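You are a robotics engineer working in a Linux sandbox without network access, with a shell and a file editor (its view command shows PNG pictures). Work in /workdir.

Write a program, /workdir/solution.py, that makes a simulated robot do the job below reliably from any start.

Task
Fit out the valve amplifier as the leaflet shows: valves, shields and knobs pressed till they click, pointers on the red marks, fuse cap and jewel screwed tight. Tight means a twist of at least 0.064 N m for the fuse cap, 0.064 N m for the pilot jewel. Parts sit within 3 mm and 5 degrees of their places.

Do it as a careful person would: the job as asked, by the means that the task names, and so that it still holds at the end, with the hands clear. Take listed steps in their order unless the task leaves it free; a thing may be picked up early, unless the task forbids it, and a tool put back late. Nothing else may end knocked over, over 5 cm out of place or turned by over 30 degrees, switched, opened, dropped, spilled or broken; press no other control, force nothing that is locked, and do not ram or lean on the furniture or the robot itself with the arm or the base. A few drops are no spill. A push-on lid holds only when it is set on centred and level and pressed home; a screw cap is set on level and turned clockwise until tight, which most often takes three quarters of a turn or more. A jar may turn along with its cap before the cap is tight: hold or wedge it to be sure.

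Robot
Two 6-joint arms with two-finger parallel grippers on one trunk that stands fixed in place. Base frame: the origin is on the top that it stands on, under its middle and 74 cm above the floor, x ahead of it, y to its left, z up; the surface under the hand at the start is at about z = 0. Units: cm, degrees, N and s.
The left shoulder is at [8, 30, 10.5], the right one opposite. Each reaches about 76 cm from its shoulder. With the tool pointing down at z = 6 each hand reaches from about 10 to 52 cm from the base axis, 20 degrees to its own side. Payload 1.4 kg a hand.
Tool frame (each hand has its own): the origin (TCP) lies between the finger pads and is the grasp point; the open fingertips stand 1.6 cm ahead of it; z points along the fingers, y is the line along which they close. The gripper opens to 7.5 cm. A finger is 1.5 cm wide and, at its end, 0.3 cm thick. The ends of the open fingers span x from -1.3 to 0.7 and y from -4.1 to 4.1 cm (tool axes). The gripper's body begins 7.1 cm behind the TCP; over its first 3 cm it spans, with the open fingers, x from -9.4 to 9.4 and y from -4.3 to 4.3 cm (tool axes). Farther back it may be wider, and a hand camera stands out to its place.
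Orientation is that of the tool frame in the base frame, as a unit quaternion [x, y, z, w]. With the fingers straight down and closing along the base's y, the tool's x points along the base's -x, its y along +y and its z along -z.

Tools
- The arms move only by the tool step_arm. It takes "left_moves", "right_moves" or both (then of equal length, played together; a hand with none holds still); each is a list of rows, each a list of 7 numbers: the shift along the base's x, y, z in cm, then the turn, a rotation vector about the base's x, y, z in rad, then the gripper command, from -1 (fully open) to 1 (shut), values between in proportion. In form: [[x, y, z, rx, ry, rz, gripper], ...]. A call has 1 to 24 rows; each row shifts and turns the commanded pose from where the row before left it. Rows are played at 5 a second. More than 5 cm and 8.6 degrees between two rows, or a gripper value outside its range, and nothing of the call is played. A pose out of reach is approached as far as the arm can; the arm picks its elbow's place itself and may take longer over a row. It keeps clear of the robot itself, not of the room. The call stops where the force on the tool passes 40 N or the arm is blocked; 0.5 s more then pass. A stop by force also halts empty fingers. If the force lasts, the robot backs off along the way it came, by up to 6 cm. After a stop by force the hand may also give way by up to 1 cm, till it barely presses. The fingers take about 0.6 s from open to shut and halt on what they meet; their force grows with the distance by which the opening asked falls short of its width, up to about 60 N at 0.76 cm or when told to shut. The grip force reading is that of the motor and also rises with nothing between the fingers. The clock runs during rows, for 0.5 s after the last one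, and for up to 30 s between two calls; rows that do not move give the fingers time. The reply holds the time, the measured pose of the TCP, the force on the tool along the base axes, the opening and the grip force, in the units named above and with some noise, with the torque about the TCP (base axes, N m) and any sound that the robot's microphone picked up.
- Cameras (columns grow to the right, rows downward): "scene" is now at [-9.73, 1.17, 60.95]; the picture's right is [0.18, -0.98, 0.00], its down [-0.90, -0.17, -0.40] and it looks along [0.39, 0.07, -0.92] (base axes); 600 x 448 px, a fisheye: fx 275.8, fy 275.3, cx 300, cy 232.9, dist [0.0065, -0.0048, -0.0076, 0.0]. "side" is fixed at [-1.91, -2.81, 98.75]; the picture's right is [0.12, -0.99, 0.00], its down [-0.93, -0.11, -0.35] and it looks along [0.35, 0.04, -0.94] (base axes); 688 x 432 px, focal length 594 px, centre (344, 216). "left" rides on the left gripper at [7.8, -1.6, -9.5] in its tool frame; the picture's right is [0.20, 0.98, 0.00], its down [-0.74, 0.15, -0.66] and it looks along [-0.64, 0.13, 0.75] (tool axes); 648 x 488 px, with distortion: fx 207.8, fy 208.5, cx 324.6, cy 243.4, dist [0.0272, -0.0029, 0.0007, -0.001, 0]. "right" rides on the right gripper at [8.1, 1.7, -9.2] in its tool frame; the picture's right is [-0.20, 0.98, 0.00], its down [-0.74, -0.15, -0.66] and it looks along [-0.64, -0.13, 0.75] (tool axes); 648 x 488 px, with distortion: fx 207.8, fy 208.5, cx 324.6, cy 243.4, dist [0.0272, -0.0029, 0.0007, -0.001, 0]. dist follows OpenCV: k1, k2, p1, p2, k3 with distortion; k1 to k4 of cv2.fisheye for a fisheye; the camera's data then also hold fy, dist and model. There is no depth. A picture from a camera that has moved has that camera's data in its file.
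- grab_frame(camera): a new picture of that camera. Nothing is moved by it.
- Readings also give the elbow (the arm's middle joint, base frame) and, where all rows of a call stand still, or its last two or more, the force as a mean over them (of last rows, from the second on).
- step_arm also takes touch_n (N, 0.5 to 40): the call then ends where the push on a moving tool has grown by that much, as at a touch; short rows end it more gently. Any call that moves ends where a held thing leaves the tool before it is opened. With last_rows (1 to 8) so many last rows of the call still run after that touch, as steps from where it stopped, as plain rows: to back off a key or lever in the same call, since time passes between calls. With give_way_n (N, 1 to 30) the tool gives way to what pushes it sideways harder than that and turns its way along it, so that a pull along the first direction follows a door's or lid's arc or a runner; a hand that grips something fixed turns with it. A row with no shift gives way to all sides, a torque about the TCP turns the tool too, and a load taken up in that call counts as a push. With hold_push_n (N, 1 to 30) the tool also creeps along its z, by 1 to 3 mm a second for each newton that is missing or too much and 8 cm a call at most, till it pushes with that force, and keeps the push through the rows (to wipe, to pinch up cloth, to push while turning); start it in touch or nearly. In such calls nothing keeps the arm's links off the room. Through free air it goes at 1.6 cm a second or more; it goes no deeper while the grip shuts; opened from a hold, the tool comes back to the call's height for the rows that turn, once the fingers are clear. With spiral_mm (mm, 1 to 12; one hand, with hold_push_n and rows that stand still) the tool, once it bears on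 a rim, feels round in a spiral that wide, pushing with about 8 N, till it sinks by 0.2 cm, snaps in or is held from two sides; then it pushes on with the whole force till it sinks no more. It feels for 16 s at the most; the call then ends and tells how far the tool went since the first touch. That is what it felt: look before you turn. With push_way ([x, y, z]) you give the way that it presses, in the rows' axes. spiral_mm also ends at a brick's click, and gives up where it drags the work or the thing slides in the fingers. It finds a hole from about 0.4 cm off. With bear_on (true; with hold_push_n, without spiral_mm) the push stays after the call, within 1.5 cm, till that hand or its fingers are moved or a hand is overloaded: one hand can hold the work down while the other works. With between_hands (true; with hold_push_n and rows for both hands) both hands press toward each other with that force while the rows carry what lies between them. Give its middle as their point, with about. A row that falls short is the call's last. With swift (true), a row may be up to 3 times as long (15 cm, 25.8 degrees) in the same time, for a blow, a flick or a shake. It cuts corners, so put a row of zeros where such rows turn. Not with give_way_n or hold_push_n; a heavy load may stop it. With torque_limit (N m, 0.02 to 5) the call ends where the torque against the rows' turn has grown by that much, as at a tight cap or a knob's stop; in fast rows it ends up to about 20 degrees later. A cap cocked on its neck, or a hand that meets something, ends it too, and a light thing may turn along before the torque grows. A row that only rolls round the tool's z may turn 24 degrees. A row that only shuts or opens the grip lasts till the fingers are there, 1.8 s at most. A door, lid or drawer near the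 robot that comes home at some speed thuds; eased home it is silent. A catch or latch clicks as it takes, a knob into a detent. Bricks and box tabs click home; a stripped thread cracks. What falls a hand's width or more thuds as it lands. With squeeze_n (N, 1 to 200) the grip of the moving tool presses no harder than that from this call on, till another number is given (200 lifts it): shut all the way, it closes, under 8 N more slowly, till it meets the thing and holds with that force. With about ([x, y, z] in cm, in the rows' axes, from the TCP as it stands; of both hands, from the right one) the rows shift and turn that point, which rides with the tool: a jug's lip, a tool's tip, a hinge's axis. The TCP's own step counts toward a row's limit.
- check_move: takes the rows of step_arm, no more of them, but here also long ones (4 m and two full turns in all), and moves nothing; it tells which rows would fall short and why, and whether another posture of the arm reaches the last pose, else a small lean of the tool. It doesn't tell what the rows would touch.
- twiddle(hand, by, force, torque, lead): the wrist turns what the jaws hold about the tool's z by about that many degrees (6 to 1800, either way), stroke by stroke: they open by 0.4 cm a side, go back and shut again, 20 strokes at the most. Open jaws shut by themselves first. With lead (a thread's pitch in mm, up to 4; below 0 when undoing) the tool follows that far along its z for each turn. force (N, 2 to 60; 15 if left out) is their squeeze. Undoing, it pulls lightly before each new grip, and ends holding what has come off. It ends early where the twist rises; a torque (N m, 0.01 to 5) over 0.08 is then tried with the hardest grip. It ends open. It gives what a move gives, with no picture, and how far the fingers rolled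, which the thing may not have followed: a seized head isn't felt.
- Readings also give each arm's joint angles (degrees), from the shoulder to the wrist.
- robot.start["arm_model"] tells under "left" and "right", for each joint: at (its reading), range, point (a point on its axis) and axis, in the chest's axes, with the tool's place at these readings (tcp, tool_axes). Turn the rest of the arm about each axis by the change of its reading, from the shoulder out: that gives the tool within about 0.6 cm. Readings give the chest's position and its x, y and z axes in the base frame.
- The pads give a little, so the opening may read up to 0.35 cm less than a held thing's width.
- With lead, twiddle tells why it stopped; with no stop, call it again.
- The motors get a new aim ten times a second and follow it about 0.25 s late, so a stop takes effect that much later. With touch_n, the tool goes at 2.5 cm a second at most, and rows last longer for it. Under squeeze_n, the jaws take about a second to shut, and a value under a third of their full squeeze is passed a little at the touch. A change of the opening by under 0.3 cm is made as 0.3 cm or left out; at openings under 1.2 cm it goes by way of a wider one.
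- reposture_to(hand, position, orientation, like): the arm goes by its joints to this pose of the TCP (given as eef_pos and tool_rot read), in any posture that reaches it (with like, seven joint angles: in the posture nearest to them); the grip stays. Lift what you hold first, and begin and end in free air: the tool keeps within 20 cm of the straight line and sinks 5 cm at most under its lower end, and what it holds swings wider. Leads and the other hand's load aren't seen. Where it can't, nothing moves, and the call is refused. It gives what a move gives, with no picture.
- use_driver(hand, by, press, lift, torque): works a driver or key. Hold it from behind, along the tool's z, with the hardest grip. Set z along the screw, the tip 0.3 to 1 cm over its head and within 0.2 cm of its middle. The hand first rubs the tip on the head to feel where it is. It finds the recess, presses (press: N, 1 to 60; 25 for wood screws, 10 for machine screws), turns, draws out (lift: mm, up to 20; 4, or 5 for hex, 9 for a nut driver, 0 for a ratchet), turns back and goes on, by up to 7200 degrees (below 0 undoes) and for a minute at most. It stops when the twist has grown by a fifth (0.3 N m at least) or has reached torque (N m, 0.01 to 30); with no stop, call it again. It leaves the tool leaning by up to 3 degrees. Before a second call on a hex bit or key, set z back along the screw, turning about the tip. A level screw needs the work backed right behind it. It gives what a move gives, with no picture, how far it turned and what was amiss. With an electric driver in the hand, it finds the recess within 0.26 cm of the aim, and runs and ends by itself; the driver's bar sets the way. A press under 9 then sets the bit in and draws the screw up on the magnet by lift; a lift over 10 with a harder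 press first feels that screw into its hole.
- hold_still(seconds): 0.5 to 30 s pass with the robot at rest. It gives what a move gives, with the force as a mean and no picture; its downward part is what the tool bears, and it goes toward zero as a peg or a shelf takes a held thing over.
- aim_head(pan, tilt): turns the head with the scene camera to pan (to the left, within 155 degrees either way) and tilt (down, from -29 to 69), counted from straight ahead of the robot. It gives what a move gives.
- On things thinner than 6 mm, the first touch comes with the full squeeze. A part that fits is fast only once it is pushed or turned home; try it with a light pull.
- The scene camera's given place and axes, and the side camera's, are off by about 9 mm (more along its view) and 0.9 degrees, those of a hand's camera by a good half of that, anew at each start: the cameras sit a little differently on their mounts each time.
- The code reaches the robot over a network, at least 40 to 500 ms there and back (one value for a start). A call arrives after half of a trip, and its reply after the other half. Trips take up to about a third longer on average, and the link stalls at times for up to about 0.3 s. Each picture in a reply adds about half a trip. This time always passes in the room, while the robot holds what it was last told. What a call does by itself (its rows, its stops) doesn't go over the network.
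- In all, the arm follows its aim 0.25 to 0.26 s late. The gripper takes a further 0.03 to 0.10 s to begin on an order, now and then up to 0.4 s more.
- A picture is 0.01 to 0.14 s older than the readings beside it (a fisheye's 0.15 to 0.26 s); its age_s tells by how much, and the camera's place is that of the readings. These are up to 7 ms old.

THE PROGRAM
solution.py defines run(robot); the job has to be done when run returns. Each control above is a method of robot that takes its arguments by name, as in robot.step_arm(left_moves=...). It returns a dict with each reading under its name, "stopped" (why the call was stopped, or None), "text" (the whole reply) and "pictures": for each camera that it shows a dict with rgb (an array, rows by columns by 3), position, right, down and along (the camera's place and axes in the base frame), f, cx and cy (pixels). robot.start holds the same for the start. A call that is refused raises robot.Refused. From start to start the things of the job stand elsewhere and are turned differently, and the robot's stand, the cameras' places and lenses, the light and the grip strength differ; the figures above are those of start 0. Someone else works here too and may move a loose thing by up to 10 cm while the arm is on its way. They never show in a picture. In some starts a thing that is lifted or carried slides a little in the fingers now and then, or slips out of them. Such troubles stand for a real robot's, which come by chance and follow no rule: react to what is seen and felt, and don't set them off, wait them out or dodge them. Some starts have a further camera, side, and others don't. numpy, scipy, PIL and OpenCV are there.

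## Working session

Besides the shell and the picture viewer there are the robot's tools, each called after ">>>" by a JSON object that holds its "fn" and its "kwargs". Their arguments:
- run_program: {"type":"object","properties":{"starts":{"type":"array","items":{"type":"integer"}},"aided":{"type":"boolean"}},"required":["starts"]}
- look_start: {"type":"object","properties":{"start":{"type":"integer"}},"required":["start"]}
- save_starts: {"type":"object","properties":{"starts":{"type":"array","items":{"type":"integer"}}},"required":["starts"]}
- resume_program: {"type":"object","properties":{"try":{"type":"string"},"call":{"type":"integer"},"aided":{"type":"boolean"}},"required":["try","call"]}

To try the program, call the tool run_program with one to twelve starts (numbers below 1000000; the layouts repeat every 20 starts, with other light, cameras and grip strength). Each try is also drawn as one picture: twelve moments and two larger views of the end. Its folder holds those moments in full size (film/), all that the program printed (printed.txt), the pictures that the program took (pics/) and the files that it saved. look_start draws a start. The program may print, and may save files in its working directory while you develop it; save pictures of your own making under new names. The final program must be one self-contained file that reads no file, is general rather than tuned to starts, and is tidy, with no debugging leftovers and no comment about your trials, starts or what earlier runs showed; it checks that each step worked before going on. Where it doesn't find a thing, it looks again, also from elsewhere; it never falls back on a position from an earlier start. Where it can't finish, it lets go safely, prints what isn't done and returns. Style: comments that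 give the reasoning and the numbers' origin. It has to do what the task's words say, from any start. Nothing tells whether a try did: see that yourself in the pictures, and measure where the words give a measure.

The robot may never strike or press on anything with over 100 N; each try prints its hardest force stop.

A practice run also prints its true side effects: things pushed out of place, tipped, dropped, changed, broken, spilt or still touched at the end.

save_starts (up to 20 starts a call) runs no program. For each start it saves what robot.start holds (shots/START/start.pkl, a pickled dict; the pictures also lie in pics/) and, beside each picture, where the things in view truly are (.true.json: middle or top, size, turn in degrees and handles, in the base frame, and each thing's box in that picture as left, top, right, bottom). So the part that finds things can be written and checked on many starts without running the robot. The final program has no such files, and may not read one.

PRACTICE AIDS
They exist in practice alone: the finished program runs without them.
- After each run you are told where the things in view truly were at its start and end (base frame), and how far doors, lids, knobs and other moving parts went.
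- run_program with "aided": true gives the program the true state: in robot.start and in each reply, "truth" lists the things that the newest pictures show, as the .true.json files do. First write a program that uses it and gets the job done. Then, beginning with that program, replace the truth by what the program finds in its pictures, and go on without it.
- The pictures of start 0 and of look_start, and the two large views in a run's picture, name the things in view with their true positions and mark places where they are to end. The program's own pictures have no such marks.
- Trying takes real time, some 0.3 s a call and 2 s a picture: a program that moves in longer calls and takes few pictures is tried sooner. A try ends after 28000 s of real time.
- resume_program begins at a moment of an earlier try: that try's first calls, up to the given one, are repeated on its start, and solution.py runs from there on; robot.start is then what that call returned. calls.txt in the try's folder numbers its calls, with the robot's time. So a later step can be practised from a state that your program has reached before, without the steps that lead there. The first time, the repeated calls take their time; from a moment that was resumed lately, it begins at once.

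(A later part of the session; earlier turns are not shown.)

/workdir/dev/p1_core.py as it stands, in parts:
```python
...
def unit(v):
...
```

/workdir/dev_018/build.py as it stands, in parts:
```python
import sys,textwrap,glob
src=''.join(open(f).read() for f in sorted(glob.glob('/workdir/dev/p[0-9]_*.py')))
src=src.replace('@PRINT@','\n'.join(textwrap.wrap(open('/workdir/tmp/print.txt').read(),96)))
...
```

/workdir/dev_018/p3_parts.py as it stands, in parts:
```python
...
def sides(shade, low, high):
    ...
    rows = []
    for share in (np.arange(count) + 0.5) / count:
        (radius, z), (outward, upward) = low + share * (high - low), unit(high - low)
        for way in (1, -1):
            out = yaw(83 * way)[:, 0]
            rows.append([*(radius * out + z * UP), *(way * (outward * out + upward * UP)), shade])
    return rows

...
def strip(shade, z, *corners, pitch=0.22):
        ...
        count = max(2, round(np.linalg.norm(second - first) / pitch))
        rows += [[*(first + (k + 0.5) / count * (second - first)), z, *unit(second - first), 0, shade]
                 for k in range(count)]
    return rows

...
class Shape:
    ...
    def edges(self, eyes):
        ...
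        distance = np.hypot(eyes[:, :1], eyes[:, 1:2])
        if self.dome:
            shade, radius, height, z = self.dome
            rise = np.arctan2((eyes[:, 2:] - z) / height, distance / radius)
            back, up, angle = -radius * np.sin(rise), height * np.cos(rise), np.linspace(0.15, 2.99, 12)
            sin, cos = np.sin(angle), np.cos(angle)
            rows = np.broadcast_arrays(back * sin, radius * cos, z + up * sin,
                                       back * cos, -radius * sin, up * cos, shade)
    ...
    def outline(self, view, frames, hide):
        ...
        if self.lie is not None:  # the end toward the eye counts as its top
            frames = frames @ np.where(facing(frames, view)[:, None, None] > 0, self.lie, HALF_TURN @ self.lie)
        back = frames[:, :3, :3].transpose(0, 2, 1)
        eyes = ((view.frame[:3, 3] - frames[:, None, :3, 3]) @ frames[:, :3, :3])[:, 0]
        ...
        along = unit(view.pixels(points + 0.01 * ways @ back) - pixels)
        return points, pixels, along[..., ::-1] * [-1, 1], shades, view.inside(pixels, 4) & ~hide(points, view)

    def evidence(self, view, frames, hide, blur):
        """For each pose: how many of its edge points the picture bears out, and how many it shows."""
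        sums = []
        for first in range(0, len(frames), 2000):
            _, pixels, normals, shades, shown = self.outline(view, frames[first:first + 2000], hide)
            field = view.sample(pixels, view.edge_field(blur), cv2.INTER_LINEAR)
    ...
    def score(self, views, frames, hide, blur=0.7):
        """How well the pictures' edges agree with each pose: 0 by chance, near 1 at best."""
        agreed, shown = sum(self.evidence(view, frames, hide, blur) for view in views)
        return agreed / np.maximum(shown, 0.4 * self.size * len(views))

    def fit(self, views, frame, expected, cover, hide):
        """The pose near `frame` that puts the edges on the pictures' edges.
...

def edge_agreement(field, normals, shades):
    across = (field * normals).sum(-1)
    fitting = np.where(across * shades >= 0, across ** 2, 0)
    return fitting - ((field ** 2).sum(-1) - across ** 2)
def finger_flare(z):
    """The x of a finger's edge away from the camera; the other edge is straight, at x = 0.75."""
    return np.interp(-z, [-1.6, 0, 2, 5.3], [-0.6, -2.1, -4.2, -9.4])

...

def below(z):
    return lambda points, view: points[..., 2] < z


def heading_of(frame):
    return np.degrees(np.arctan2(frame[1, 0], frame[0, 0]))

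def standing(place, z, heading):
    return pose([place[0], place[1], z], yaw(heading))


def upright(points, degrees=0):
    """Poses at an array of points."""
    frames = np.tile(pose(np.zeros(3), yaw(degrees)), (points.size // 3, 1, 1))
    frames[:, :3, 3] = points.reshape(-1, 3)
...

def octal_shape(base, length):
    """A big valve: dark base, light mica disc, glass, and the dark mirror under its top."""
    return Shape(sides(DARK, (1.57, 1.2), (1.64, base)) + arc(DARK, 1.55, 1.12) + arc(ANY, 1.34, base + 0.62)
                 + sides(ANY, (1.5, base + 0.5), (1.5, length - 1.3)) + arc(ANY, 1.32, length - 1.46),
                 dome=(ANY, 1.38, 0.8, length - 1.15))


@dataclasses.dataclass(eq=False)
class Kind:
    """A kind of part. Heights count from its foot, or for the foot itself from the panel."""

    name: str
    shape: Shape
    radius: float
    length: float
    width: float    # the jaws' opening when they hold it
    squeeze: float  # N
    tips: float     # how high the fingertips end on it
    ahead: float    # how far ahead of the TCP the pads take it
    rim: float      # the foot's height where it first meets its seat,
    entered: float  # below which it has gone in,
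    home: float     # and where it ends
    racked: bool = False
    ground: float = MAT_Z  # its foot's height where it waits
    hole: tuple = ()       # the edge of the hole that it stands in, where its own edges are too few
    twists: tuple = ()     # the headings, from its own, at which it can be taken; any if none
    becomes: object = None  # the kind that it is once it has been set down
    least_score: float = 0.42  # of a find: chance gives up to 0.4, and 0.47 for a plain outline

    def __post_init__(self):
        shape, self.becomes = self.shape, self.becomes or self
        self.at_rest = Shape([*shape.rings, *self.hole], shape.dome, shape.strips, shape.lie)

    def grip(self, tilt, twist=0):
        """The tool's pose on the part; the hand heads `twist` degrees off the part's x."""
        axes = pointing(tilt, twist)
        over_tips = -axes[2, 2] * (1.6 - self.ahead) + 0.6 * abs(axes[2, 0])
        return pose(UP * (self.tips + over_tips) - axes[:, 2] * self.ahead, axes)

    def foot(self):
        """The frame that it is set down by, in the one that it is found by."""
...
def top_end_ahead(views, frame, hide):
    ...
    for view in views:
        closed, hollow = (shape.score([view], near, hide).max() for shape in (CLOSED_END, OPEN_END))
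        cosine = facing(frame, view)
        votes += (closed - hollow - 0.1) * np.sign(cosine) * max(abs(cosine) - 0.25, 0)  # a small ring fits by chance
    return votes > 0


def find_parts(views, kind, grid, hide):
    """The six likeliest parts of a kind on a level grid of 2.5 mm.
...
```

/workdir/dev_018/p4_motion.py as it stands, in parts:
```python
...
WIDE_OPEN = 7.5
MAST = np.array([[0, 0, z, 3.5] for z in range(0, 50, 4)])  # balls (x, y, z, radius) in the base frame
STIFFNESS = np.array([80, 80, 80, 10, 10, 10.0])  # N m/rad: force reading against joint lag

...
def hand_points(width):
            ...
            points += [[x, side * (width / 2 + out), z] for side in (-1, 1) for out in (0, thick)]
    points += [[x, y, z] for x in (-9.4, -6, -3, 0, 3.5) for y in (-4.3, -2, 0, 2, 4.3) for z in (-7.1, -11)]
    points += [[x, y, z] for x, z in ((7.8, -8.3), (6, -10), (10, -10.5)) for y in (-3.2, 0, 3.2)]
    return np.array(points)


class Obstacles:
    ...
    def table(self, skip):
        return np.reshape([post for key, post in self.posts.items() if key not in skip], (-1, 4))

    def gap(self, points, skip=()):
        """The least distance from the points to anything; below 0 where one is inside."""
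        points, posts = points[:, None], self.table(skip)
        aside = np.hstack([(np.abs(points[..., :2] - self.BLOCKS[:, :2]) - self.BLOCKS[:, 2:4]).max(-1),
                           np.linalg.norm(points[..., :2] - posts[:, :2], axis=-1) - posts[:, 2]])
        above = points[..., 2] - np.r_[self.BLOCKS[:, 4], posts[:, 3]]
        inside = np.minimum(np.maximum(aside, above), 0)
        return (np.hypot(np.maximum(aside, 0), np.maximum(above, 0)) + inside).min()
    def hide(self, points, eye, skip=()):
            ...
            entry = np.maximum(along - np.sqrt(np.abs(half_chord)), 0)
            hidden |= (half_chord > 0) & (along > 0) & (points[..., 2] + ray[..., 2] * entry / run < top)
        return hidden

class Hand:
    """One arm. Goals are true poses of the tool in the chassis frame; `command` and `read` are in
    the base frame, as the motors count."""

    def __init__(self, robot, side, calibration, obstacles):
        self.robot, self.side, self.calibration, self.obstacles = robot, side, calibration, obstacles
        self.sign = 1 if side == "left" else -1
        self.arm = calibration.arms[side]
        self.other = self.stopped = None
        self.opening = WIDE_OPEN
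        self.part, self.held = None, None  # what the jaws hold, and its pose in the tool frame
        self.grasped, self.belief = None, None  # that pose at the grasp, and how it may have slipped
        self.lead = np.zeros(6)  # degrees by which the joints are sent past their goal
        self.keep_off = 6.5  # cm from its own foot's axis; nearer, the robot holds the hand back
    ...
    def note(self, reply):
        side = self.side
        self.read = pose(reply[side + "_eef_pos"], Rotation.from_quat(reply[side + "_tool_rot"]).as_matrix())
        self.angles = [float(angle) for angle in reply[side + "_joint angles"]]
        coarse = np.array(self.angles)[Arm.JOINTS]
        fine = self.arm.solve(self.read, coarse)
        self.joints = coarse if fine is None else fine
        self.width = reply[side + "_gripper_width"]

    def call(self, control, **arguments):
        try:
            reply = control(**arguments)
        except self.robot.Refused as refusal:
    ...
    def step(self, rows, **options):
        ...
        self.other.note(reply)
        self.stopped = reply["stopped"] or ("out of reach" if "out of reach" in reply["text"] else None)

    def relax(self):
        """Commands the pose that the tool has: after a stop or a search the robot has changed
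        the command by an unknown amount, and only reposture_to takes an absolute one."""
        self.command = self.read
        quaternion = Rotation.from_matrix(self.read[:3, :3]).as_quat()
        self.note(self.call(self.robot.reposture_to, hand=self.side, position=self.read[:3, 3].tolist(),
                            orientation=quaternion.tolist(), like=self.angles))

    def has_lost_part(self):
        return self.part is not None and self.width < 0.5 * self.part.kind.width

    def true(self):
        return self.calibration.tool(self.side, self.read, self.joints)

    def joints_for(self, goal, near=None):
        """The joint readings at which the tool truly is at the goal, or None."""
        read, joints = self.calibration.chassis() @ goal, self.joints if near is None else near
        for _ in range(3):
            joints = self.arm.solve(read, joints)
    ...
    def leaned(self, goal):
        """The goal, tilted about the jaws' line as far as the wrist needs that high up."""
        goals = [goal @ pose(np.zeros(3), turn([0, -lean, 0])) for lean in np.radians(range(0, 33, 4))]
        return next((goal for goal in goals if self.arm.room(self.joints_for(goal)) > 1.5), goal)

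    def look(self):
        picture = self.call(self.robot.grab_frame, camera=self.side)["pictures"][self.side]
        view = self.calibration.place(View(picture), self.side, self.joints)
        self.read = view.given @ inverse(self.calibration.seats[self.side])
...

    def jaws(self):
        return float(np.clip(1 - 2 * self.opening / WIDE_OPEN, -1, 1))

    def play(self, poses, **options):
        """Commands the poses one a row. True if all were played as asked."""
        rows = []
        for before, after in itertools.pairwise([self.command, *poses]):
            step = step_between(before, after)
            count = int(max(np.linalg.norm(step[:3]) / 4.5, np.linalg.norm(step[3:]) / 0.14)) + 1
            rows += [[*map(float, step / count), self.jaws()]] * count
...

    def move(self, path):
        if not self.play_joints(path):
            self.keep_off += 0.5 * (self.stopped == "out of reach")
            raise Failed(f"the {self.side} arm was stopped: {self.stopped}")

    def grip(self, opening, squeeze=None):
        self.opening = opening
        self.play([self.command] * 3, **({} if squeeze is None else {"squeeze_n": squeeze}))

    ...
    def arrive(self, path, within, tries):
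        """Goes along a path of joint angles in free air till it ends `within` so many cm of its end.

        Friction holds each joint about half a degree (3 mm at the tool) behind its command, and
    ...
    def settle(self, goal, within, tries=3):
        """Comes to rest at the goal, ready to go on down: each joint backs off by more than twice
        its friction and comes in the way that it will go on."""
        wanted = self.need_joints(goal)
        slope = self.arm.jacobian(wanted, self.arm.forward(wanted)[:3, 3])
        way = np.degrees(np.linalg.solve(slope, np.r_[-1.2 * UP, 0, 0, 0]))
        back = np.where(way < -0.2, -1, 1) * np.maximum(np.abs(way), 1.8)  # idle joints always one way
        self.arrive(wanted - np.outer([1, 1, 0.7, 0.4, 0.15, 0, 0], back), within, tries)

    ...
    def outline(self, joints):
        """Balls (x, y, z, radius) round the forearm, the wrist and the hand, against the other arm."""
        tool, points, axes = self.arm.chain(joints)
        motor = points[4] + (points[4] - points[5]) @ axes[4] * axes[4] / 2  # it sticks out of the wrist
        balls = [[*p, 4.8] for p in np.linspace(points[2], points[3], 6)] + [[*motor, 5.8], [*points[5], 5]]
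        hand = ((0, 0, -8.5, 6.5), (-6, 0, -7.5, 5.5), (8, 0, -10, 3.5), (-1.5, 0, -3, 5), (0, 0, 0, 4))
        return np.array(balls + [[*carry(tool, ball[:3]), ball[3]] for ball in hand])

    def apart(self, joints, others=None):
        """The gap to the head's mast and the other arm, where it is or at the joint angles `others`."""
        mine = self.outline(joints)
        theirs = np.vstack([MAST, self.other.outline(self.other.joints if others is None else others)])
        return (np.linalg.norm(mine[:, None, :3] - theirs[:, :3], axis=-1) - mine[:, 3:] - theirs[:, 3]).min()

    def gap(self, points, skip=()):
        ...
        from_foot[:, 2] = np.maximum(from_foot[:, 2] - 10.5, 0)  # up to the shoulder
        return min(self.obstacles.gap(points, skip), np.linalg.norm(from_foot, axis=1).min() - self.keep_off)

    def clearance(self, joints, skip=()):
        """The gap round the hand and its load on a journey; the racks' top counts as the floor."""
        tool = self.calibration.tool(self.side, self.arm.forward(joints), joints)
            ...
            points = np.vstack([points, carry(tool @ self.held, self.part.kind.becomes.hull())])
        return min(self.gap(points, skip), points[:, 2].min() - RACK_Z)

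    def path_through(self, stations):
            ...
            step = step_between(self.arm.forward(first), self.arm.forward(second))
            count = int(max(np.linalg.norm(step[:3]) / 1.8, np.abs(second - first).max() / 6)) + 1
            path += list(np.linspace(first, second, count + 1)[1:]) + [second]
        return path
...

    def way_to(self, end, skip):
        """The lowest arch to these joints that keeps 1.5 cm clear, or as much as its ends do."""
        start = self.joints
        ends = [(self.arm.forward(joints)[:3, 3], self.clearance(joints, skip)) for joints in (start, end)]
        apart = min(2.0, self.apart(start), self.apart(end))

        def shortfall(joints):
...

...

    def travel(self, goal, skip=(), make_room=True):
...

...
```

```bash
cd /workdir/tmp; python3 - <<'E'
from sub import *
sub('p3_parts.py',
'''            rows.append([*(radius * out + z * UP), *(way * (outward * out + upward * UP)), shade])
''','''            rows.append([*(radius * out + z * UP), *(way * (outward * out + upward * UP)), shade])
''',
'''        rows += [[*(first + (k + 0.5) / count * (second - first)), z, *unit(second - first), 0, shade]
                 for k in range(count)]
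''','''        for share in (np.arange(count) + 0.5) / count:
            rows.append([*(first + share * (second - first)), z, *unit(second - first), 0, shade])
''',
'''        if self.dome:
            shade, radius, height, z = self.dome
            rise = np.arctan2((eyes[:, 2:] - z) / height, distance / radius)
            back, up, angle = -radius * np.sin(rise), height * np.cos(rise), np.linspace(0.15, 2.99, 12)
            sin, cos = np.sin(angle), np.cos(angle)
''','''        if self.dome:  # its outline is half an ellipse that leans back the higher the eye is
            shade, radius, height, z = self.dome
            rise = np.arctan2((eyes[:, 2:] - z) / height, distance / radius)
            back, up = -radius * np.sin(rise), height * np.cos(rise)
            angles = np.linspace(0.15, 2.99, 12)
            sin, cos = np.sin(angles), np.cos(angles)
''',
'''            frames = frames @ np.where(facing(frames, view)[:, None, None] > 0, self.lie, HALF_TURN @ self.lie)
''','''            ahead = facing(frames, view)[:, None, None] > 0
            frames = frames @ np.where(ahead, self.lie, HALF_TURN @ self.lie)
''',
'''        return points, pixels, along[..., ::-1] * [-1, 1], shades, view.inside(pixels, 4) & ~hide(points, view)
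''','''        shown = view.inside(pixels, 4) & ~hide(points, view)
        return points, pixels, along[..., ::-1] * [-1, 1], shades, shown
''',
'''        """For each pose: how many of its edge points the picture bears out, and how many it shows."""
        sums = []
        for first in range(0, len(frames), 2000):
''','''        """For each pose: how many edge points the picture bears out, and how many it shows."""
        sums = []
        for first in range(0, len(frames), 2000):  # in lots, to spare the memory
''',
'''        """How well the pictures' edges agree with each pose: 0 by chance, near 1 at best."""
''','''        """How well the pictures' edges agree with each pose: 0 on average, near 1 at best.

        A pose that shows under 40 % of its edges can't get full marks from those few.
        """
''')
between('p3_parts.py','    def fit(self, views','def edge_agreement','''    def fit(self, views, frame, cover, hide):
        """The pose near `frame` that puts the edges on the pictures' edges, finer than a pixel.

        `cover` is the covariance of the step (see nudged) from `frame` to the true pose.
        """
        expected = frame
        for width in (1.6, 1.2, 0.9, 0.7, 0.7):
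            normal = np.linalg.inv(cover)
            pull = normal @ step_between(frame, expected)
            for view in views:
                points, pixels, normals, shades, shown = self.outline(view, frame[None], hide)
                points, pixels, normals = points[0], pixels[0], normals[0]
                miss, weight = nearest_edges(view, pixels, normals, shades, width)
                weight *= shown[0] / 0.7 ** 2  # neighbours share errors: good to 0.7 pixels only
                own = carry(inverse(frame), points)
                moved = [carry(nudged(frame, step), own) for step in 1e-4 * np.eye(6)]
                slope = ((view.pixels(moved) - pixels) * normals).sum(-1).T / 1e-4
                normal = normal + slope.T @ (weight[:, None] * slope)
                pull = pull + slope.T @ (weight * miss)
            frame = nudged(frame, np.linalg.solve(normal, pull))
        return frame


def nearest_edges(view, pixels, normals, shades, width):
    """How many pixels along each normal the likeliest edge lies, and a weight from 0 to 1 for it.

    Edges farther off than `width` pixels count for little.
    """
    offsets = np.arange(-12, 13) / 4
    across = pixels[:, None] + offsets[:, None] * normals[:, None]
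    along = normals[:, None, ::-1] * [-1, 1]
    profile = np.mean([view.sample(across + aside * along) for aside in (-1, 0, 1)], 0)
    rise, signs = profile[:, 4:] - profile[:, :-4], shades[:, None, None]
    strength = np.linalg.norm(np.where(signs, np.maximum(rise * signs, 0), rise), axis=-1)
    middle, offsets = strength[:, 1:-1], offsets[3:-3]
    peaks = (middle >= strength[:, :-2]) & (middle > strength[:, 2:])
    miss = offsets[(peaks * np.sqrt(middle) * np.exp(-0.5 * (offsets / width) ** 2)).argmax(1)]
    field = view.sample((pixels + miss[:, None] * normals)[None], view.edge_field(0.7))[0]
    weight = np.clip(edge_agreement(field, normals, shades), 0, 1) * peaks.any(1)
    return miss, weight / (1 + (miss / width) ** 2) ** 2


''')
sub('p3_parts.py',
'''def edge_agreement(field, normals, shades):
''','''def edge_agreement(field, normals, shades):
    """Up to 1 where the picture has the edge with the right shade, down to -1 for one across it."""
''',
'''    """The x of a finger's edge away from the camera; the other edge is straight, at x = 0.75."""
''','''    """The tool's x at a finger's edge away from the camera; the other edge is at x = 0.75."""
''',
'''def below(z):
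    return lambda points, view: points[..., 2] < z


''','''def hide_nothing(points, view):
    return np.zeros(points.shape[:-1], bool)


''',
'''def standing(place, z, heading):
''','''def standing(place, z, heading):
    """An upright pose at the x and y of a place."""
''',
'''    """Poses at an array of points."""
''','''    """Upright poses at an array of points."""
''')
between('p3_parts.py','def octal_shape','@dataclasses.dataclass(eq=False)\nclass Part','''def octal_shape(base, length):
    """A big valve: dark base, light mica disc, glass, and the dark mirror under its top."""
    return Shape(
        sides(DARK, (1.57, 1.2), (1.64, base)) + arc(DARK, 1.55, 1.12) + arc(ANY, 1.34, base + 0.62)
        + sides(ANY, (1.5, base + 0.5), (1.5, length - 1.3)) + arc(ANY, 1.32, length - 1.46),
        dome=(ANY, 1.38, 0.8, length - 1.15))


@dataclasses.dataclass(eq=False)
class Kind:
    """A kind of part. Heights count from its foot, or for the foot itself from the panel."""

    name: str
    shape: Shape
    radius: float
    length: float
    width: float    # the jaws' opening when they hold it
    squeeze: float  # N: hard where the pads have to pass on a push, light on the thin fuse
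    tips: float     # how high the fingertips end on it: clear of the rack and of the seat
    ahead: float    # how far ahead of the TCP the pads take it
    rim: float      # the foot's height where it first meets its seat,
    entered: float  # below which it has gone in,
    home: float     # and where it ends
    racked: bool = False       # it can't stand by itself, and waits in a rack
    ground: float = MAT_Z      # its foot's height where it waits
    hole: tuple = ()           # the edge of its hole in the rack, where its own edges are too few
    twists: tuple = ()         # the headings, from its own, at which it can be taken; any if none
    becomes: object = None     # the kind that it is once it has been set down
    least_score: float = 0.42  # of a find; a plain outline fits stray edges better and needs more

    def __post_init__(self):
        shape, self.becomes = self.shape, self.becomes or self
        self.at_rest = Shape([*shape.rings, *self.hole], shape.dome, shape.strips, shape.lie)

    def grip(self, tilt, twist=0):
        """The tool's pose on the part; the hand heads `twist` degrees off the part's x."""
        axes = pointing(tilt, twist)
        over_tips = -axes[2, 2] * (1.6 - self.ahead) + 0.6 * abs(axes[2, 0])  # to the lower corner
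        return pose(UP * (self.tips + over_tips) - axes[:, 2] * self.ahead, axes)

    def foot(self):
        """The frame that it is set down by, in the one that it is found by."""
        return self.shape.lie if self is FALLEN else np.eye(4)

    def opening(self):
        """Of the jaws round it: 8 mm to spare on each side, less where there is little room."""
        return round(self.width + (0.9 if self is KNOB else 1.2 if self.twists else 1.7), 1)

    def hull(self):
        ring = [self.radius * yaw(angle)[:, 0] for angle in range(0, 360, 60)]
        return np.vstack([ring + UP * z for z in np.linspace(0, self.length, 4)])


RECTIFIER = Kind(
    "rectifier valve", octal_shape(3.5, 7.8), radius=1.65, length=7.8, width=3.0, squeeze=45,
    tips=3.75, ahead=0, rim=1.2, entered=1.18, home=0.08, racked=True, ground=-4.82)
POWER = Kind(
    "power valve", octal_shape(3.0, 9.2), radius=1.65, length=9.2, width=3.0, squeeze=45,
    tips=3.6, ahead=0, rim=1.2, entered=1.18, home=0.08, racked=True, ground=-4.82)
PREAMP = Kind(
    "preamp valve",
    Shape(sides(ANY, (1.05, 1.0), (1.05, 4.4))  # the glass, and the dark works inside it
          + sides(DARK, (0.57, 1.5), (0.57, 3.1)) + sides(DARK, (0.89, 3.7), (0.89, 4.1))
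          + arc(DARK, 0.55, 1.4, -50, 50) + arc(ANY, 0.88, 3.82) + arc(ANY, 0.86, 1.24),
          dome=(ANY, 0.93, 0.7, 4.15)),
    radius=1.05, length=5.3, width=2.0, squeeze=45,
    tips=2.2, ahead=0.2, rim=0.8, entered=0.9, home=0.13, racked=True)
SHIELD = Kind(
    "valve shield",
    Shape(sides(ANY, (1.51, 0.1), (1.51, 5.6)) + arc(ANY, 1.5, 0) + arc(ANY, 1.4, 5.84, 105, 255)
          + arc(ANY, 1.42, 5.85) + arc(DARK, 0.48, 5.85, 0, 320)),  # its top has a small hole
    radius=1.5, length=5.85, width=2.9, squeeze=45,
    tips=2.8, ahead=0, rim=5.3, entered=1.0, home=0, least_score=0.5)
FUSE = Kind(
    "fuse",
    Shape(sides(ANY, (0.3, 0.1), (0.3, 2.5)) + sides(DARK, (0.3, 2.5), (0.3, 3.1))
          + arc(ANY, 0.28, 0) + arc(ANY, 0.28, 3.19, 105, 255) + arc(ANY, 0.28, 3.19)),
    radius=0.3, length=3.2, width=0.55, squeeze=15,
    tips=2.15, ahead=1.1, rim=1.7, entered=0.5, home=0, racked=True,
    hole=arc(DARK, 0.42, 1.72, -110, 110))
CAP = Kind(
    "fuse cap",
    Shape(sides(DARK, (1.04, 0.05), (1.04, 2.5)) + arc(DARK, 1.03, 0)
          + arc(DARK, 0.95, 2.68, 105, 255) + arc(ANY, 0.9, 2.68)),
    radius=1.05, length=2.7, width=2.0, squeeze=20,
    tips=1.1, ahead=0.8, rim=3.2, entered=1.4, home=0.93)
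JEWEL = Kind(
    "pilot jewel",
    Shape(arc(DARK, 1.02, 1.16, -85, 85) + arc(ANY, 1.03, -0.04)
          + sides(ANY, (1.05, 0.1), (1.05, 1.1)), dome=(DARK, 0.81, 0.83, 1.12)),
    radius=1.05, length=1.9, width=2.0, squeeze=20,
    tips=0.35, ahead=1.1, rim=1.4, entered=0.72, home=0.33)
# A knob is held by its bar, whose flat sides turn the pointer into line with the jaws.
KNOB = Kind(
    "pointer knob",
    Shape(sides(DARK, (1.12, 0.05), (1.12, 1.1)) + arc(DARK, 1.12, 0),
          strips=strip(LIGHT, 2.15, (0.35, -0.09), (1.7, -0.09))  # the white line, then the bar
          + strip(LIGHT, 2.15, (1.7, 0.09), (0.35, 0.09))
          + strip(ANY, 2.15, (1.5, 0.12), (0.6, 0.47), (-1.28, 0.47),
                  (-1.28, -0.47), (0.6, -0.47), (1.5, -0.12))),
    radius=1.15, length=2.2, width=0.9, squeeze=55,
    tips=1.4, ahead=1.2, rim=1.33, entered=1.15, home=0.28, twists=(0,), least_score=0.5)

# Grips that serve only to set a part down better. The jaws can hold a knob's skirt up to 33 degrees
# off its bar before they touch that. A fallen shield is stood up by a grip along its axis; where
# there is no room for that, it is first moved as it lies, held by its side or by its ends.
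LYING = pose([-SHIELD.length / 2, 0, SHIELD.radius], turn([0, np.pi / 2, 0]))
SKIRT = dataclasses.replace(KNOB, width=2.2, squeeze=30, tips=0.35, twists=(-28, 28), becomes=KNOB)
FALLEN = dataclasses.replace(
    SHIELD, radius=3, length=3, tips=0.4, ahead=0.8, twists=(0, 180), becomes=SHIELD,
    shape=Shape(sides(ANY, (1.51, 0.1), (1.51, 5.6)) + 2 * arc(ANY, 1.5, 0)
                + arc(ANY, 1.47, 5.83, 0, 345), lie=LYING))
BY_SIDE = dataclasses.replace(FALLEN, tips=0.7, becomes=FALLEN)
BY_ENDS = dataclasses.replace(BY_SIDE, width=5.75, twists=(-90, 90))
# A fallen shield's ends: the small hole in its top, and the dark mouth with its lit rim.
CLOSED_END = Shape(arc(DARK, 0.48, 5.85, 0, 330), lie=LYING)
OPEN_END = Shape(arc(DARK, 1.3, 5.85, 40, 320) + arc(LIGHT, 1.53, 5.85, 95, 265), lie=LYING)

# From the head: the light panel, the transformers' feet on it, and the foot of the dark front.
CHASSIS = Shape([], strips=(
    strip(LIGHT, 0, (2, 16), (-8.5, 16), (-8.5, -16), (2, -16), pitch=1)
    + strip(LIGHT, 0, (8.5, -8.5), (8.5, 8.5), pitch=1)
    + strip(DARK, 0, (2.3, 14.8), (2.3, 9.2), pitch=1)
    + strip(DARK, 0, (2.3, -9.2), (2.3, -14.8), pitch=1)
    + strip(DARK, MAT_Z, (-8.5, 16), (-8.5, -16), pitch=1.5)))


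''')
sub('p3_parts.py',
'''        votes += (closed - hollow - 0.1) * np.sign(cosine) * max(abs(cosine) - 0.25, 0)  # a small ring fits by chance
''','''        lead = closed - hollow - 0.1  # the smaller ring is the likelier to fit by chance
        votes += lead * np.sign(cosine) * max(abs(cosine) - 0.25, 0)
''',
'''        closed, hollow = (shape.score([view], near, hide).max() for shape in (CLOSED_END, OPEN_END))
''','''        closed, hollow = (end.score([view], near, hide).max() for end in (CLOSED_END, OPEN_END))
''')
between('p3_parts.py','def find_parts',None,'''def score_map(views, kind, grid, hide):
    """How well a part's round edges fit at each place of a level grid of 2.5 mm.

    Away from the panel's print each view is a few millimetres off, so each may shift the part.
    """
    shape, scores = Shape(kind.at_rest.rings, kind.at_rest.dome, (), kind.shape.lie), -1
    for degrees in range(0, 180, 12) if kind is FALLEN else [0]:
        frames, agreed, shown = upright(grid, degrees), 0, 0
        for view in views:
            sums = shape.evidence(view, frames, hide, 1.0).reshape(2, *grid.shape[:2])
            agreed, shown = agreed + cv2.dilate(sums[0], np.ones((3, 3))), shown + sums[1]
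        scores = np.maximum(scores, agreed / np.maximum(shown, 0.5 * shape.size * len(views)))
    return scores


def find_parts(views, kind, grid, hide):
    """The six likeliest parts of a kind: the score map's peaks, each searched closely."""
    scores, parts = score_map(views, kind, grid, hide), []
    turns = np.arange(0, 360, 8) if kind.twists else [0]
    for _ in range(6):
        x, y, z = peak = grid[np.unravel_index(scores.argmax(), scores.shape)]
        scores[np.linalg.norm(grid - peak, axis=-1) < 1.5] = -1
        near = level_grid((x - 0.5, x + 0.5), (y - 0.5, y + 0.5), z, 8).reshape(-1, 3)
        frames = np.vstack([upright(near, degrees) for degrees in turns])
        sums = np.array([kind.at_rest.evidence(view, frames, hide, 0.7) for view in views])
        sums = sums.reshape(len(views), 2, len(turns), len(near))
        best = sums[:, 0].max(-1).sum(0).argmax()
        agreed, shown = sums[:, 0, best], sums[:, 1, best].mean(-1)
        place = np.average(near[agreed.argmax(-1)], 0, np.maximum(agreed.max(-1), 0.01))
        score = agreed.max(-1).sum() / max(shown.sum(), 0.5 * kind.at_rest.size * len(views))
        frame = standing(place, z, turns[best])
        if kind is JEWEL:  # its few edges fit many a round thing, but nothing else is so red
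            score += 0.4 * redness(views, place + UP * 1.5) - 0.2
        if kind is FALLEN and not top_end_ahead(views, frame, hide):
            frame = frame @ HALF_TURN
        parts.append(Part(kind, frame, score))
    return parts


''')
E
cd ..; awk 'length($0)>100{print FILENAME":"FNR": "$0}' dev/p3_parts.py; tail -c 200 dev/p2_panel.py | cat -A | tail -4; head -3 dev/p3_parts.py; tail -c 100 dev/p1_core.py | cat -A | tail -3;  tail -c 100 dev/p4_motion.py | cat -A | tail -3
```

```text
dev/p3_parts.py:171:             hidden |= (share > 0) & (share < 1) & (z < 1.75) & (x < 0.9) & (x > finger_flare(z) - 0.15)
                if score > best:$
                    best, guesses = score, [self.state + self.cover @ flat[rows].T @ pull]$
        return guesses$
$
# ---------------------------------------------------------------------------------------------
# The parts, and finding them by their edges
# ---------------------------------------------------------------------------------------------
    return np.stack(np.broadcast_arrays(xs[:, None], ys[None, :], z), -1)$
$
$
        self.travel(self.aimed([-1, 26, 9], 25, 0), make_room=False)$
$
$
```

```bash
cd /workdir/tmp; python3 - <<'E'
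from sub import *
s=open('/workdir/dev/build.py').read()
s=s.replace("src=''.join(open(f).read() for f in","src=''.join(open(f).read().strip('\\n')+'\\n\\n\\n' for f in");open('/workdir/dev/build.py','w').write(s)
sub('p3_parts.py',
'''            hidden |= (share > 0) & (share < 1) & (z < 1.75) & (x < 0.9) & (x > finger_flare(z) - 0.15)
''','''            on_finger = (z < 1.75) & (x < 0.9) & (x > finger_flare(z) - 0.15)
            hidden |= on_finger & (share > 0) & (share < 1)
''')
sub('p4_motion.py',
'''MAST = np.array([[0, 0, z, 3.5] for z in range(0, 50, 4)])  # balls (x, y, z, radius) in the base frame
''','''MAST = np.array([[0, 0, z, 3.5] for z in range(0, 50, 4)])  # balls (x, y, z, radius), base frame
''',
'''    points += [[x, y, z] for x in (-9.4, -6, -3, 0, 3.5) for y in (-4.3, -2, 0, 2, 4.3) for z in (-7.1, -11)]
    points += [[x, y, z] for x, z in ((7.8, -8.3), (6, -10), (10, -10.5)) for y in (-3.2, 0, 3.2)]
    return np.array(points)
''','''    palm = itertools.product((-9.4, -6, -3, 0, 3.5), (-4.3, -2, 0, 2, 4.3), (-7.1, -11))
    camera = [[x, y, z] for x, z in ((7.8, -8.3), (6, -10), (10, -10.5)) for y in (-3.2, 0, 3.2)]
    return np.array([*points, *palm, *camera])
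''',
'''        return np.reshape([post for key, post in self.posts.items() if key not in skip], (-1, 4))
''','''        return np.reshape([post for key, post in self.posts.items() if key not in skip], (-1, 4))
''',
'''        points, posts = points[:, None], self.table(skip)
        aside = np.hstack([(np.abs(points[..., :2] - self.BLOCKS[:, :2]) - self.BLOCKS[:, 2:4]).max(-1),
                           np.linalg.norm(points[..., :2] - posts[:, :2], axis=-1) - posts[:, 2]])
        above = points[..., 2] - np.r_[self.BLOCKS[:, 4], posts[:, 3]]
''','''        level, blocks, posts = points[:, None, :2], self.BLOCKS, self.table(skip)
        aside = np.hstack([(np.abs(level - blocks[:, :2]) - blocks[:, 2:4]).max(-1),
                           np.linalg.norm(level - posts[:, :2], axis=-1) - posts[:, 2]])
        above = points[:, 2:] - np.r_[blocks[:, 4], posts[:, 3]]
''',
'''            hidden |= (half_chord > 0) & (along > 0) & (points[..., 2] + ray[..., 2] * entry / run < top)
''','''            height = points[..., 2] + ray[..., 2] * entry / run
            hidden |= (half_chord > 0) & (along > 0) & (height < top)
''',
'''    """One arm. Goals are true poses of the tool in the chassis frame; `command` and `read` are in
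    the base frame, as the motors count."""
''','''    """One arm with its gripper and its camera.

    Goals are true poses of the tool in the chassis frame; `command` and `read` are in the base
    frame, as the motors count.
    """
''',
'''        self.robot, self.side, self.calibration, self.obstacles = robot, side, calibration, obstacles
''','''        self.robot, self.side = robot, side
        self.calibration, self.obstacles = calibration, obstacles
''',
'''        self.other = self.stopped = None
''','''        self.other = None  # the other hand
        self.stopped = None  # why the last call was stopped
''',
'''        self.grasped, self.belief = None, None  # that pose at the grasp, and how it may have slipped
''','''        self.grasped, self.belief = None, None  # that pose at the grasp, and a score for each slip
''',
'''        side = self.side
        self.read = pose(reply[side + "_eef_pos"], Rotation.from_quat(reply[side + "_tool_rot"]).as_matrix())
        self.angles = [float(angle) for angle in reply[side + "_joint angles"]]
''','''        """Takes over a reply's readings. The pose is finer than the joint angles' 0.1 degrees."""
        self.read = read_pose(reply, self.side)
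        self.angles = [float(angle) for angle in reply[self.side + "_joint angles"]]
''',
'''        self.width = reply[side + "_gripper_width"]
''','''        self.width = reply[self.side + "_gripper_width"]
''',
'''    def call(self, control, **arguments):
''','''    def call(self, control, **arguments):
        """Calls one of the robot's controls and listens for a click."""
''',
'''        self.stopped = reply["stopped"] or ("out of reach" if "out of reach" in reply["text"] else None)
''','''        fell_short = "out of reach" if "out of reach" in reply["text"] else None
        self.stopped = reply["stopped"] or fell_short
''',
'''        """Commands the pose that the tool has: after a stop or a search the robot has changed
        the command by an unknown amount, and only reposture_to takes an absolute one."""
        self.command = self.read
        quaternion = Rotation.from_matrix(self.read[:3, :3]).as_quat()
        self.note(self.call(self.robot.reposture_to, hand=self.side, position=self.read[:3, 3].tolist(),
                            orientation=quaternion.tolist(), like=self.angles))
''','''        """Commands the pose that the tool has.

        After a stop or a search the robot has changed the command by an unknown amount, and only
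        reposture_to takes an absolute one.
        """
        self.command = self.read
        place, quaternion = self.read[:3, 3], Rotation.from_matrix(self.read[:3, :3]).as_quat()
        self.note(self.call(self.robot.reposture_to, hand=self.side, position=place.tolist(),
                            orientation=quaternion.tolist(), like=self.angles))
''',
'''    def has_lost_part(self):
''','''    def has_lost_part(self):
        """The jaws go on squeezing, so they shut once a part has slipped out."""
''',
'''    def true(self):
''','''    def true(self):
        """Where the tool truly is."""
''',
'''    def joints_for(self, goal, near=None):
''','''    def joints_for(self, goal):
''',
'''        read, joints = self.calibration.chassis() @ goal, self.joints if near is None else near
''','''        read, joints = self.calibration.chassis() @ goal, self.joints
''',
'''        goals = [goal @ pose(np.zeros(3), turn([0, -lean, 0])) for lean in np.radians(range(0, 33, 4))]
        return next((goal for goal in goals if self.arm.room(self.joints_for(goal)) > 1.5), goal)
''','''        for lean in np.radians(range(0, 33, 4)):
            leaned = goal @ pose(np.zeros(3), turn([0, -lean, 0]))
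            if self.arm.room(self.joints_for(leaned)) > 1.5:
                return leaned
        return goal
''',
'''    def look(self):
''','''    def look(self):
        """A new picture from this hand's camera, placed in the chassis frame."""
''',
'''    def jaws(self):
''','''    def jaws(self):
        """The gripper command for the wanted opening."""
''',
'''        """Commands the poses one a row. True if all were played as asked."""
''','''        """Commands the poses one a row. True if all were played as asked.

        The robot takes 24 rows a call, of 5 cm and 0.15 rad at most; longer ones are split.
        """
''',
'''    def grip(self, opening, squeeze=None):
''','''    def grip(self, opening, squeeze=None):
        """Opens or shuts the jaws; three still rows give them their 0.6 s."""
''',
'''        """Goes along a path of joint angles in free air till it ends `within` so many cm of its end.
''','''        """Goes along a path of joint angles in free air till it stops `within` cm of its end.
''',
'''        """Comes to rest at the goal, ready to go on down: each joint backs off by more than twice
        its friction and comes in the way that it will go on."""
''','''        """Comes to rest at the goal, ready to go on down.

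        Each joint backs off by over twice its friction and comes in the way that it will go on;
        a joint that the way down hardly moves always comes in from the same side.
        """
''',
'''        back = np.where(way < -0.2, -1, 1) * np.maximum(np.abs(way), 1.8)  # idle joints always one way
''','''        back = np.where(way < -0.2, -1, 1) * np.maximum(np.abs(way), 1.8)
''',
'''        """Balls (x, y, z, radius) round the forearm, the wrist and the hand, against the other arm."""
        tool, points, axes = self.arm.chain(joints)
        motor = points[4] + (points[4] - points[5]) @ axes[4] * axes[4] / 2  # it sticks out of the wrist
        balls = [[*p, 4.8] for p in np.linspace(points[2], points[3], 6)] + [[*motor, 5.8], [*points[5], 5]]
        hand = ((0, 0, -8.5, 6.5), (-6, 0, -7.5, 5.5), (8, 0, -10, 3.5), (-1.5, 0, -3, 5), (0, 0, 0, 4))
        return np.array(balls + [[*carry(tool, ball[:3]), ball[3]] for ball in hand])
''','''        """Balls (x, y, z, radius) round the forearm, the wrist with its motor, and the hand."""
        tool, points, axes = self.arm.chain(joints)
        motor = points[4] + (points[4] - points[5]) @ axes[4] * axes[4] / 2
        arm = [[*point, 4.8] for point in np.linspace(points[2], points[3], 6)]
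        hand = [[*carry(tool, ball[:3]), ball[3]] for ball in HAND_BALLS]
        return np.array([*arm, [*motor, 5.8], [*points[5], 5], *hand])
''',
'''STIFFNESS = ''','''# The same in the tool frame, round the palm, its far side, the camera, the fingers and their tips.
HAND_BALLS = [(0, 0, -8.5, 6.5), (-6, 0, -7.5, 5.5), (8, 0, -10, 3.5),
              (-1.5, 0, -3, 5), (0, 0, 0, 4)]
STIFFNESS = ''',
'''        """The gap to the head's mast and the other arm, where it is or at the joint angles `others`."""
        mine = self.outline(joints)
        theirs = np.vstack([MAST, self.other.outline(self.other.joints if others is None else others)])
        return (np.linalg.norm(mine[:, None, :3] - theirs[:, :3], axis=-1) - mine[:, 3:] - theirs[:, 3]).min()
''','''        """The gap to the head's mast and to the other arm, as it is or at the joints `others`."""
        others = self.other.joints if others is None else others
        mine, theirs = self.outline(joints), np.vstack([MAST, self.other.outline(others)])
        distances = np.linalg.norm(mine[:, None, :3] - theirs[:, :3], axis=-1)
        return (distances - mine[:, 3:] - theirs[:, 3]).min()
''',
'''        return min(self.obstacles.gap(points, skip), np.linalg.norm(from_foot, axis=1).min() - self.keep_off)
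''','''        own = np.linalg.norm(from_foot, axis=1).min() - self.keep_off
        return min(own, self.obstacles.gap(points, skip))
''',
'''    def clearance(self, joints, skip=()):
''','''    def clearance(self, joints):
''',
'''        return min(self.gap(points, skip), points[:, 2].min() - RACK_Z)
''','''        return min(self.gap(points), points[:, 2].min() - RACK_Z)
''',
'''            count = int(max(np.linalg.norm(step[:3]) / 1.8, np.abs(second - first).max() / 6)) + 1
''','''            count = int(max(np.linalg.norm(step[:3]) / 1.8, np.abs(second - first).max() / 6)) + 1
''',
'''    def way_to(self, end, skip):
        """The lowest arch to these joints that keeps 1.5 cm clear, or as much as its ends do."""
        start = self.joints
        ends = [(self.arm.forward(joints)[:3, 3], self.clearance(joints, skip)) for joints in (start, end)]
''','''    def way_to(self, end):
        """The lowest arch to these joints that keeps 1.5 cm clear, or as much as its ends do.

        Failing that, the best one that falls short of it by under 5 mm, or None.
        """
        start = self.joints
        ends = [(self.arm.forward(joints)[:3, 3], self.clearance(joints))
                for joints in (start, end)]
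''',
'''self.clearance(joints, skip), apart - self.apart(joints) - 0.5)''','''self.clearance(joints), apart - self.apart(joints) - 0.5)''',
'''    def travel(self, goal, skip=(), make_room=True):
''','''    def travel(self, goal, make_room=True):
''',
'''        path = self.way_to(end, skip) if self.apart(end) > 2''','''        path = self.way_to(end) if self.apart(end) > 2''',
'''            path = self.way_to(end, skip)
''','''            path = self.way_to(end)
''',
'''        """A pose for the left hand, mirrored for the right; tilted more and turned less as needed."""
        for more in (0, 8, 16, 24, 32):
            goal = pose(np.multiply(place, [1, self.sign, 1]), pointing(tilt + more, self.sign * heading * (1 - more / 40)))
''','''        """A pose for the left hand, mirrored for the right; it tilts and turns to suit the arm."""
        for more in (0, 8, 16, 24, 32):
            axes = pointing(tilt + more, self.sign * heading * (1 - more / 40))
            goal = pose(np.multiply(place, [1, self.sign, 1]), axes)
''',
'''    def step_back(self):
''','''    def step_back(self):
        """Goes to its own side, 10 cm beside the chassis and well over the tallest loose part."""
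''',
'''    def move(self, path):
        if not self.play_joints(path):
            self.keep_off += 0.5 * (self.stopped == "out of reach")
''','''    def move(self, path):
        """Goes along a path of joint angles on which nothing should stop it."""
        if not self.play_joints(path):
            self.keep_off += 0.5 * (self.stopped == "out of reach")  # it came too near its own foot
''')
E
cd ..; awk 'length($0)>100{print FILENAME":"FNR": "$0}' dev/p3_parts.py dev/p4_motion.py; grep -n "travel(.*,\|joints_for(.*,.*near\|way_to" dev/p5_job.py
```

```text
67:                hand.travel(hand.aimed(np.add(place, UP * lift), tilt, heading))
288:                    path = watcher.way_to(joints, ())
402:        hand.travel(raised(spot, 3.5) @ inverse(hand.held))
474:        hand.travel(tool(headings[-1], over + 2))
```

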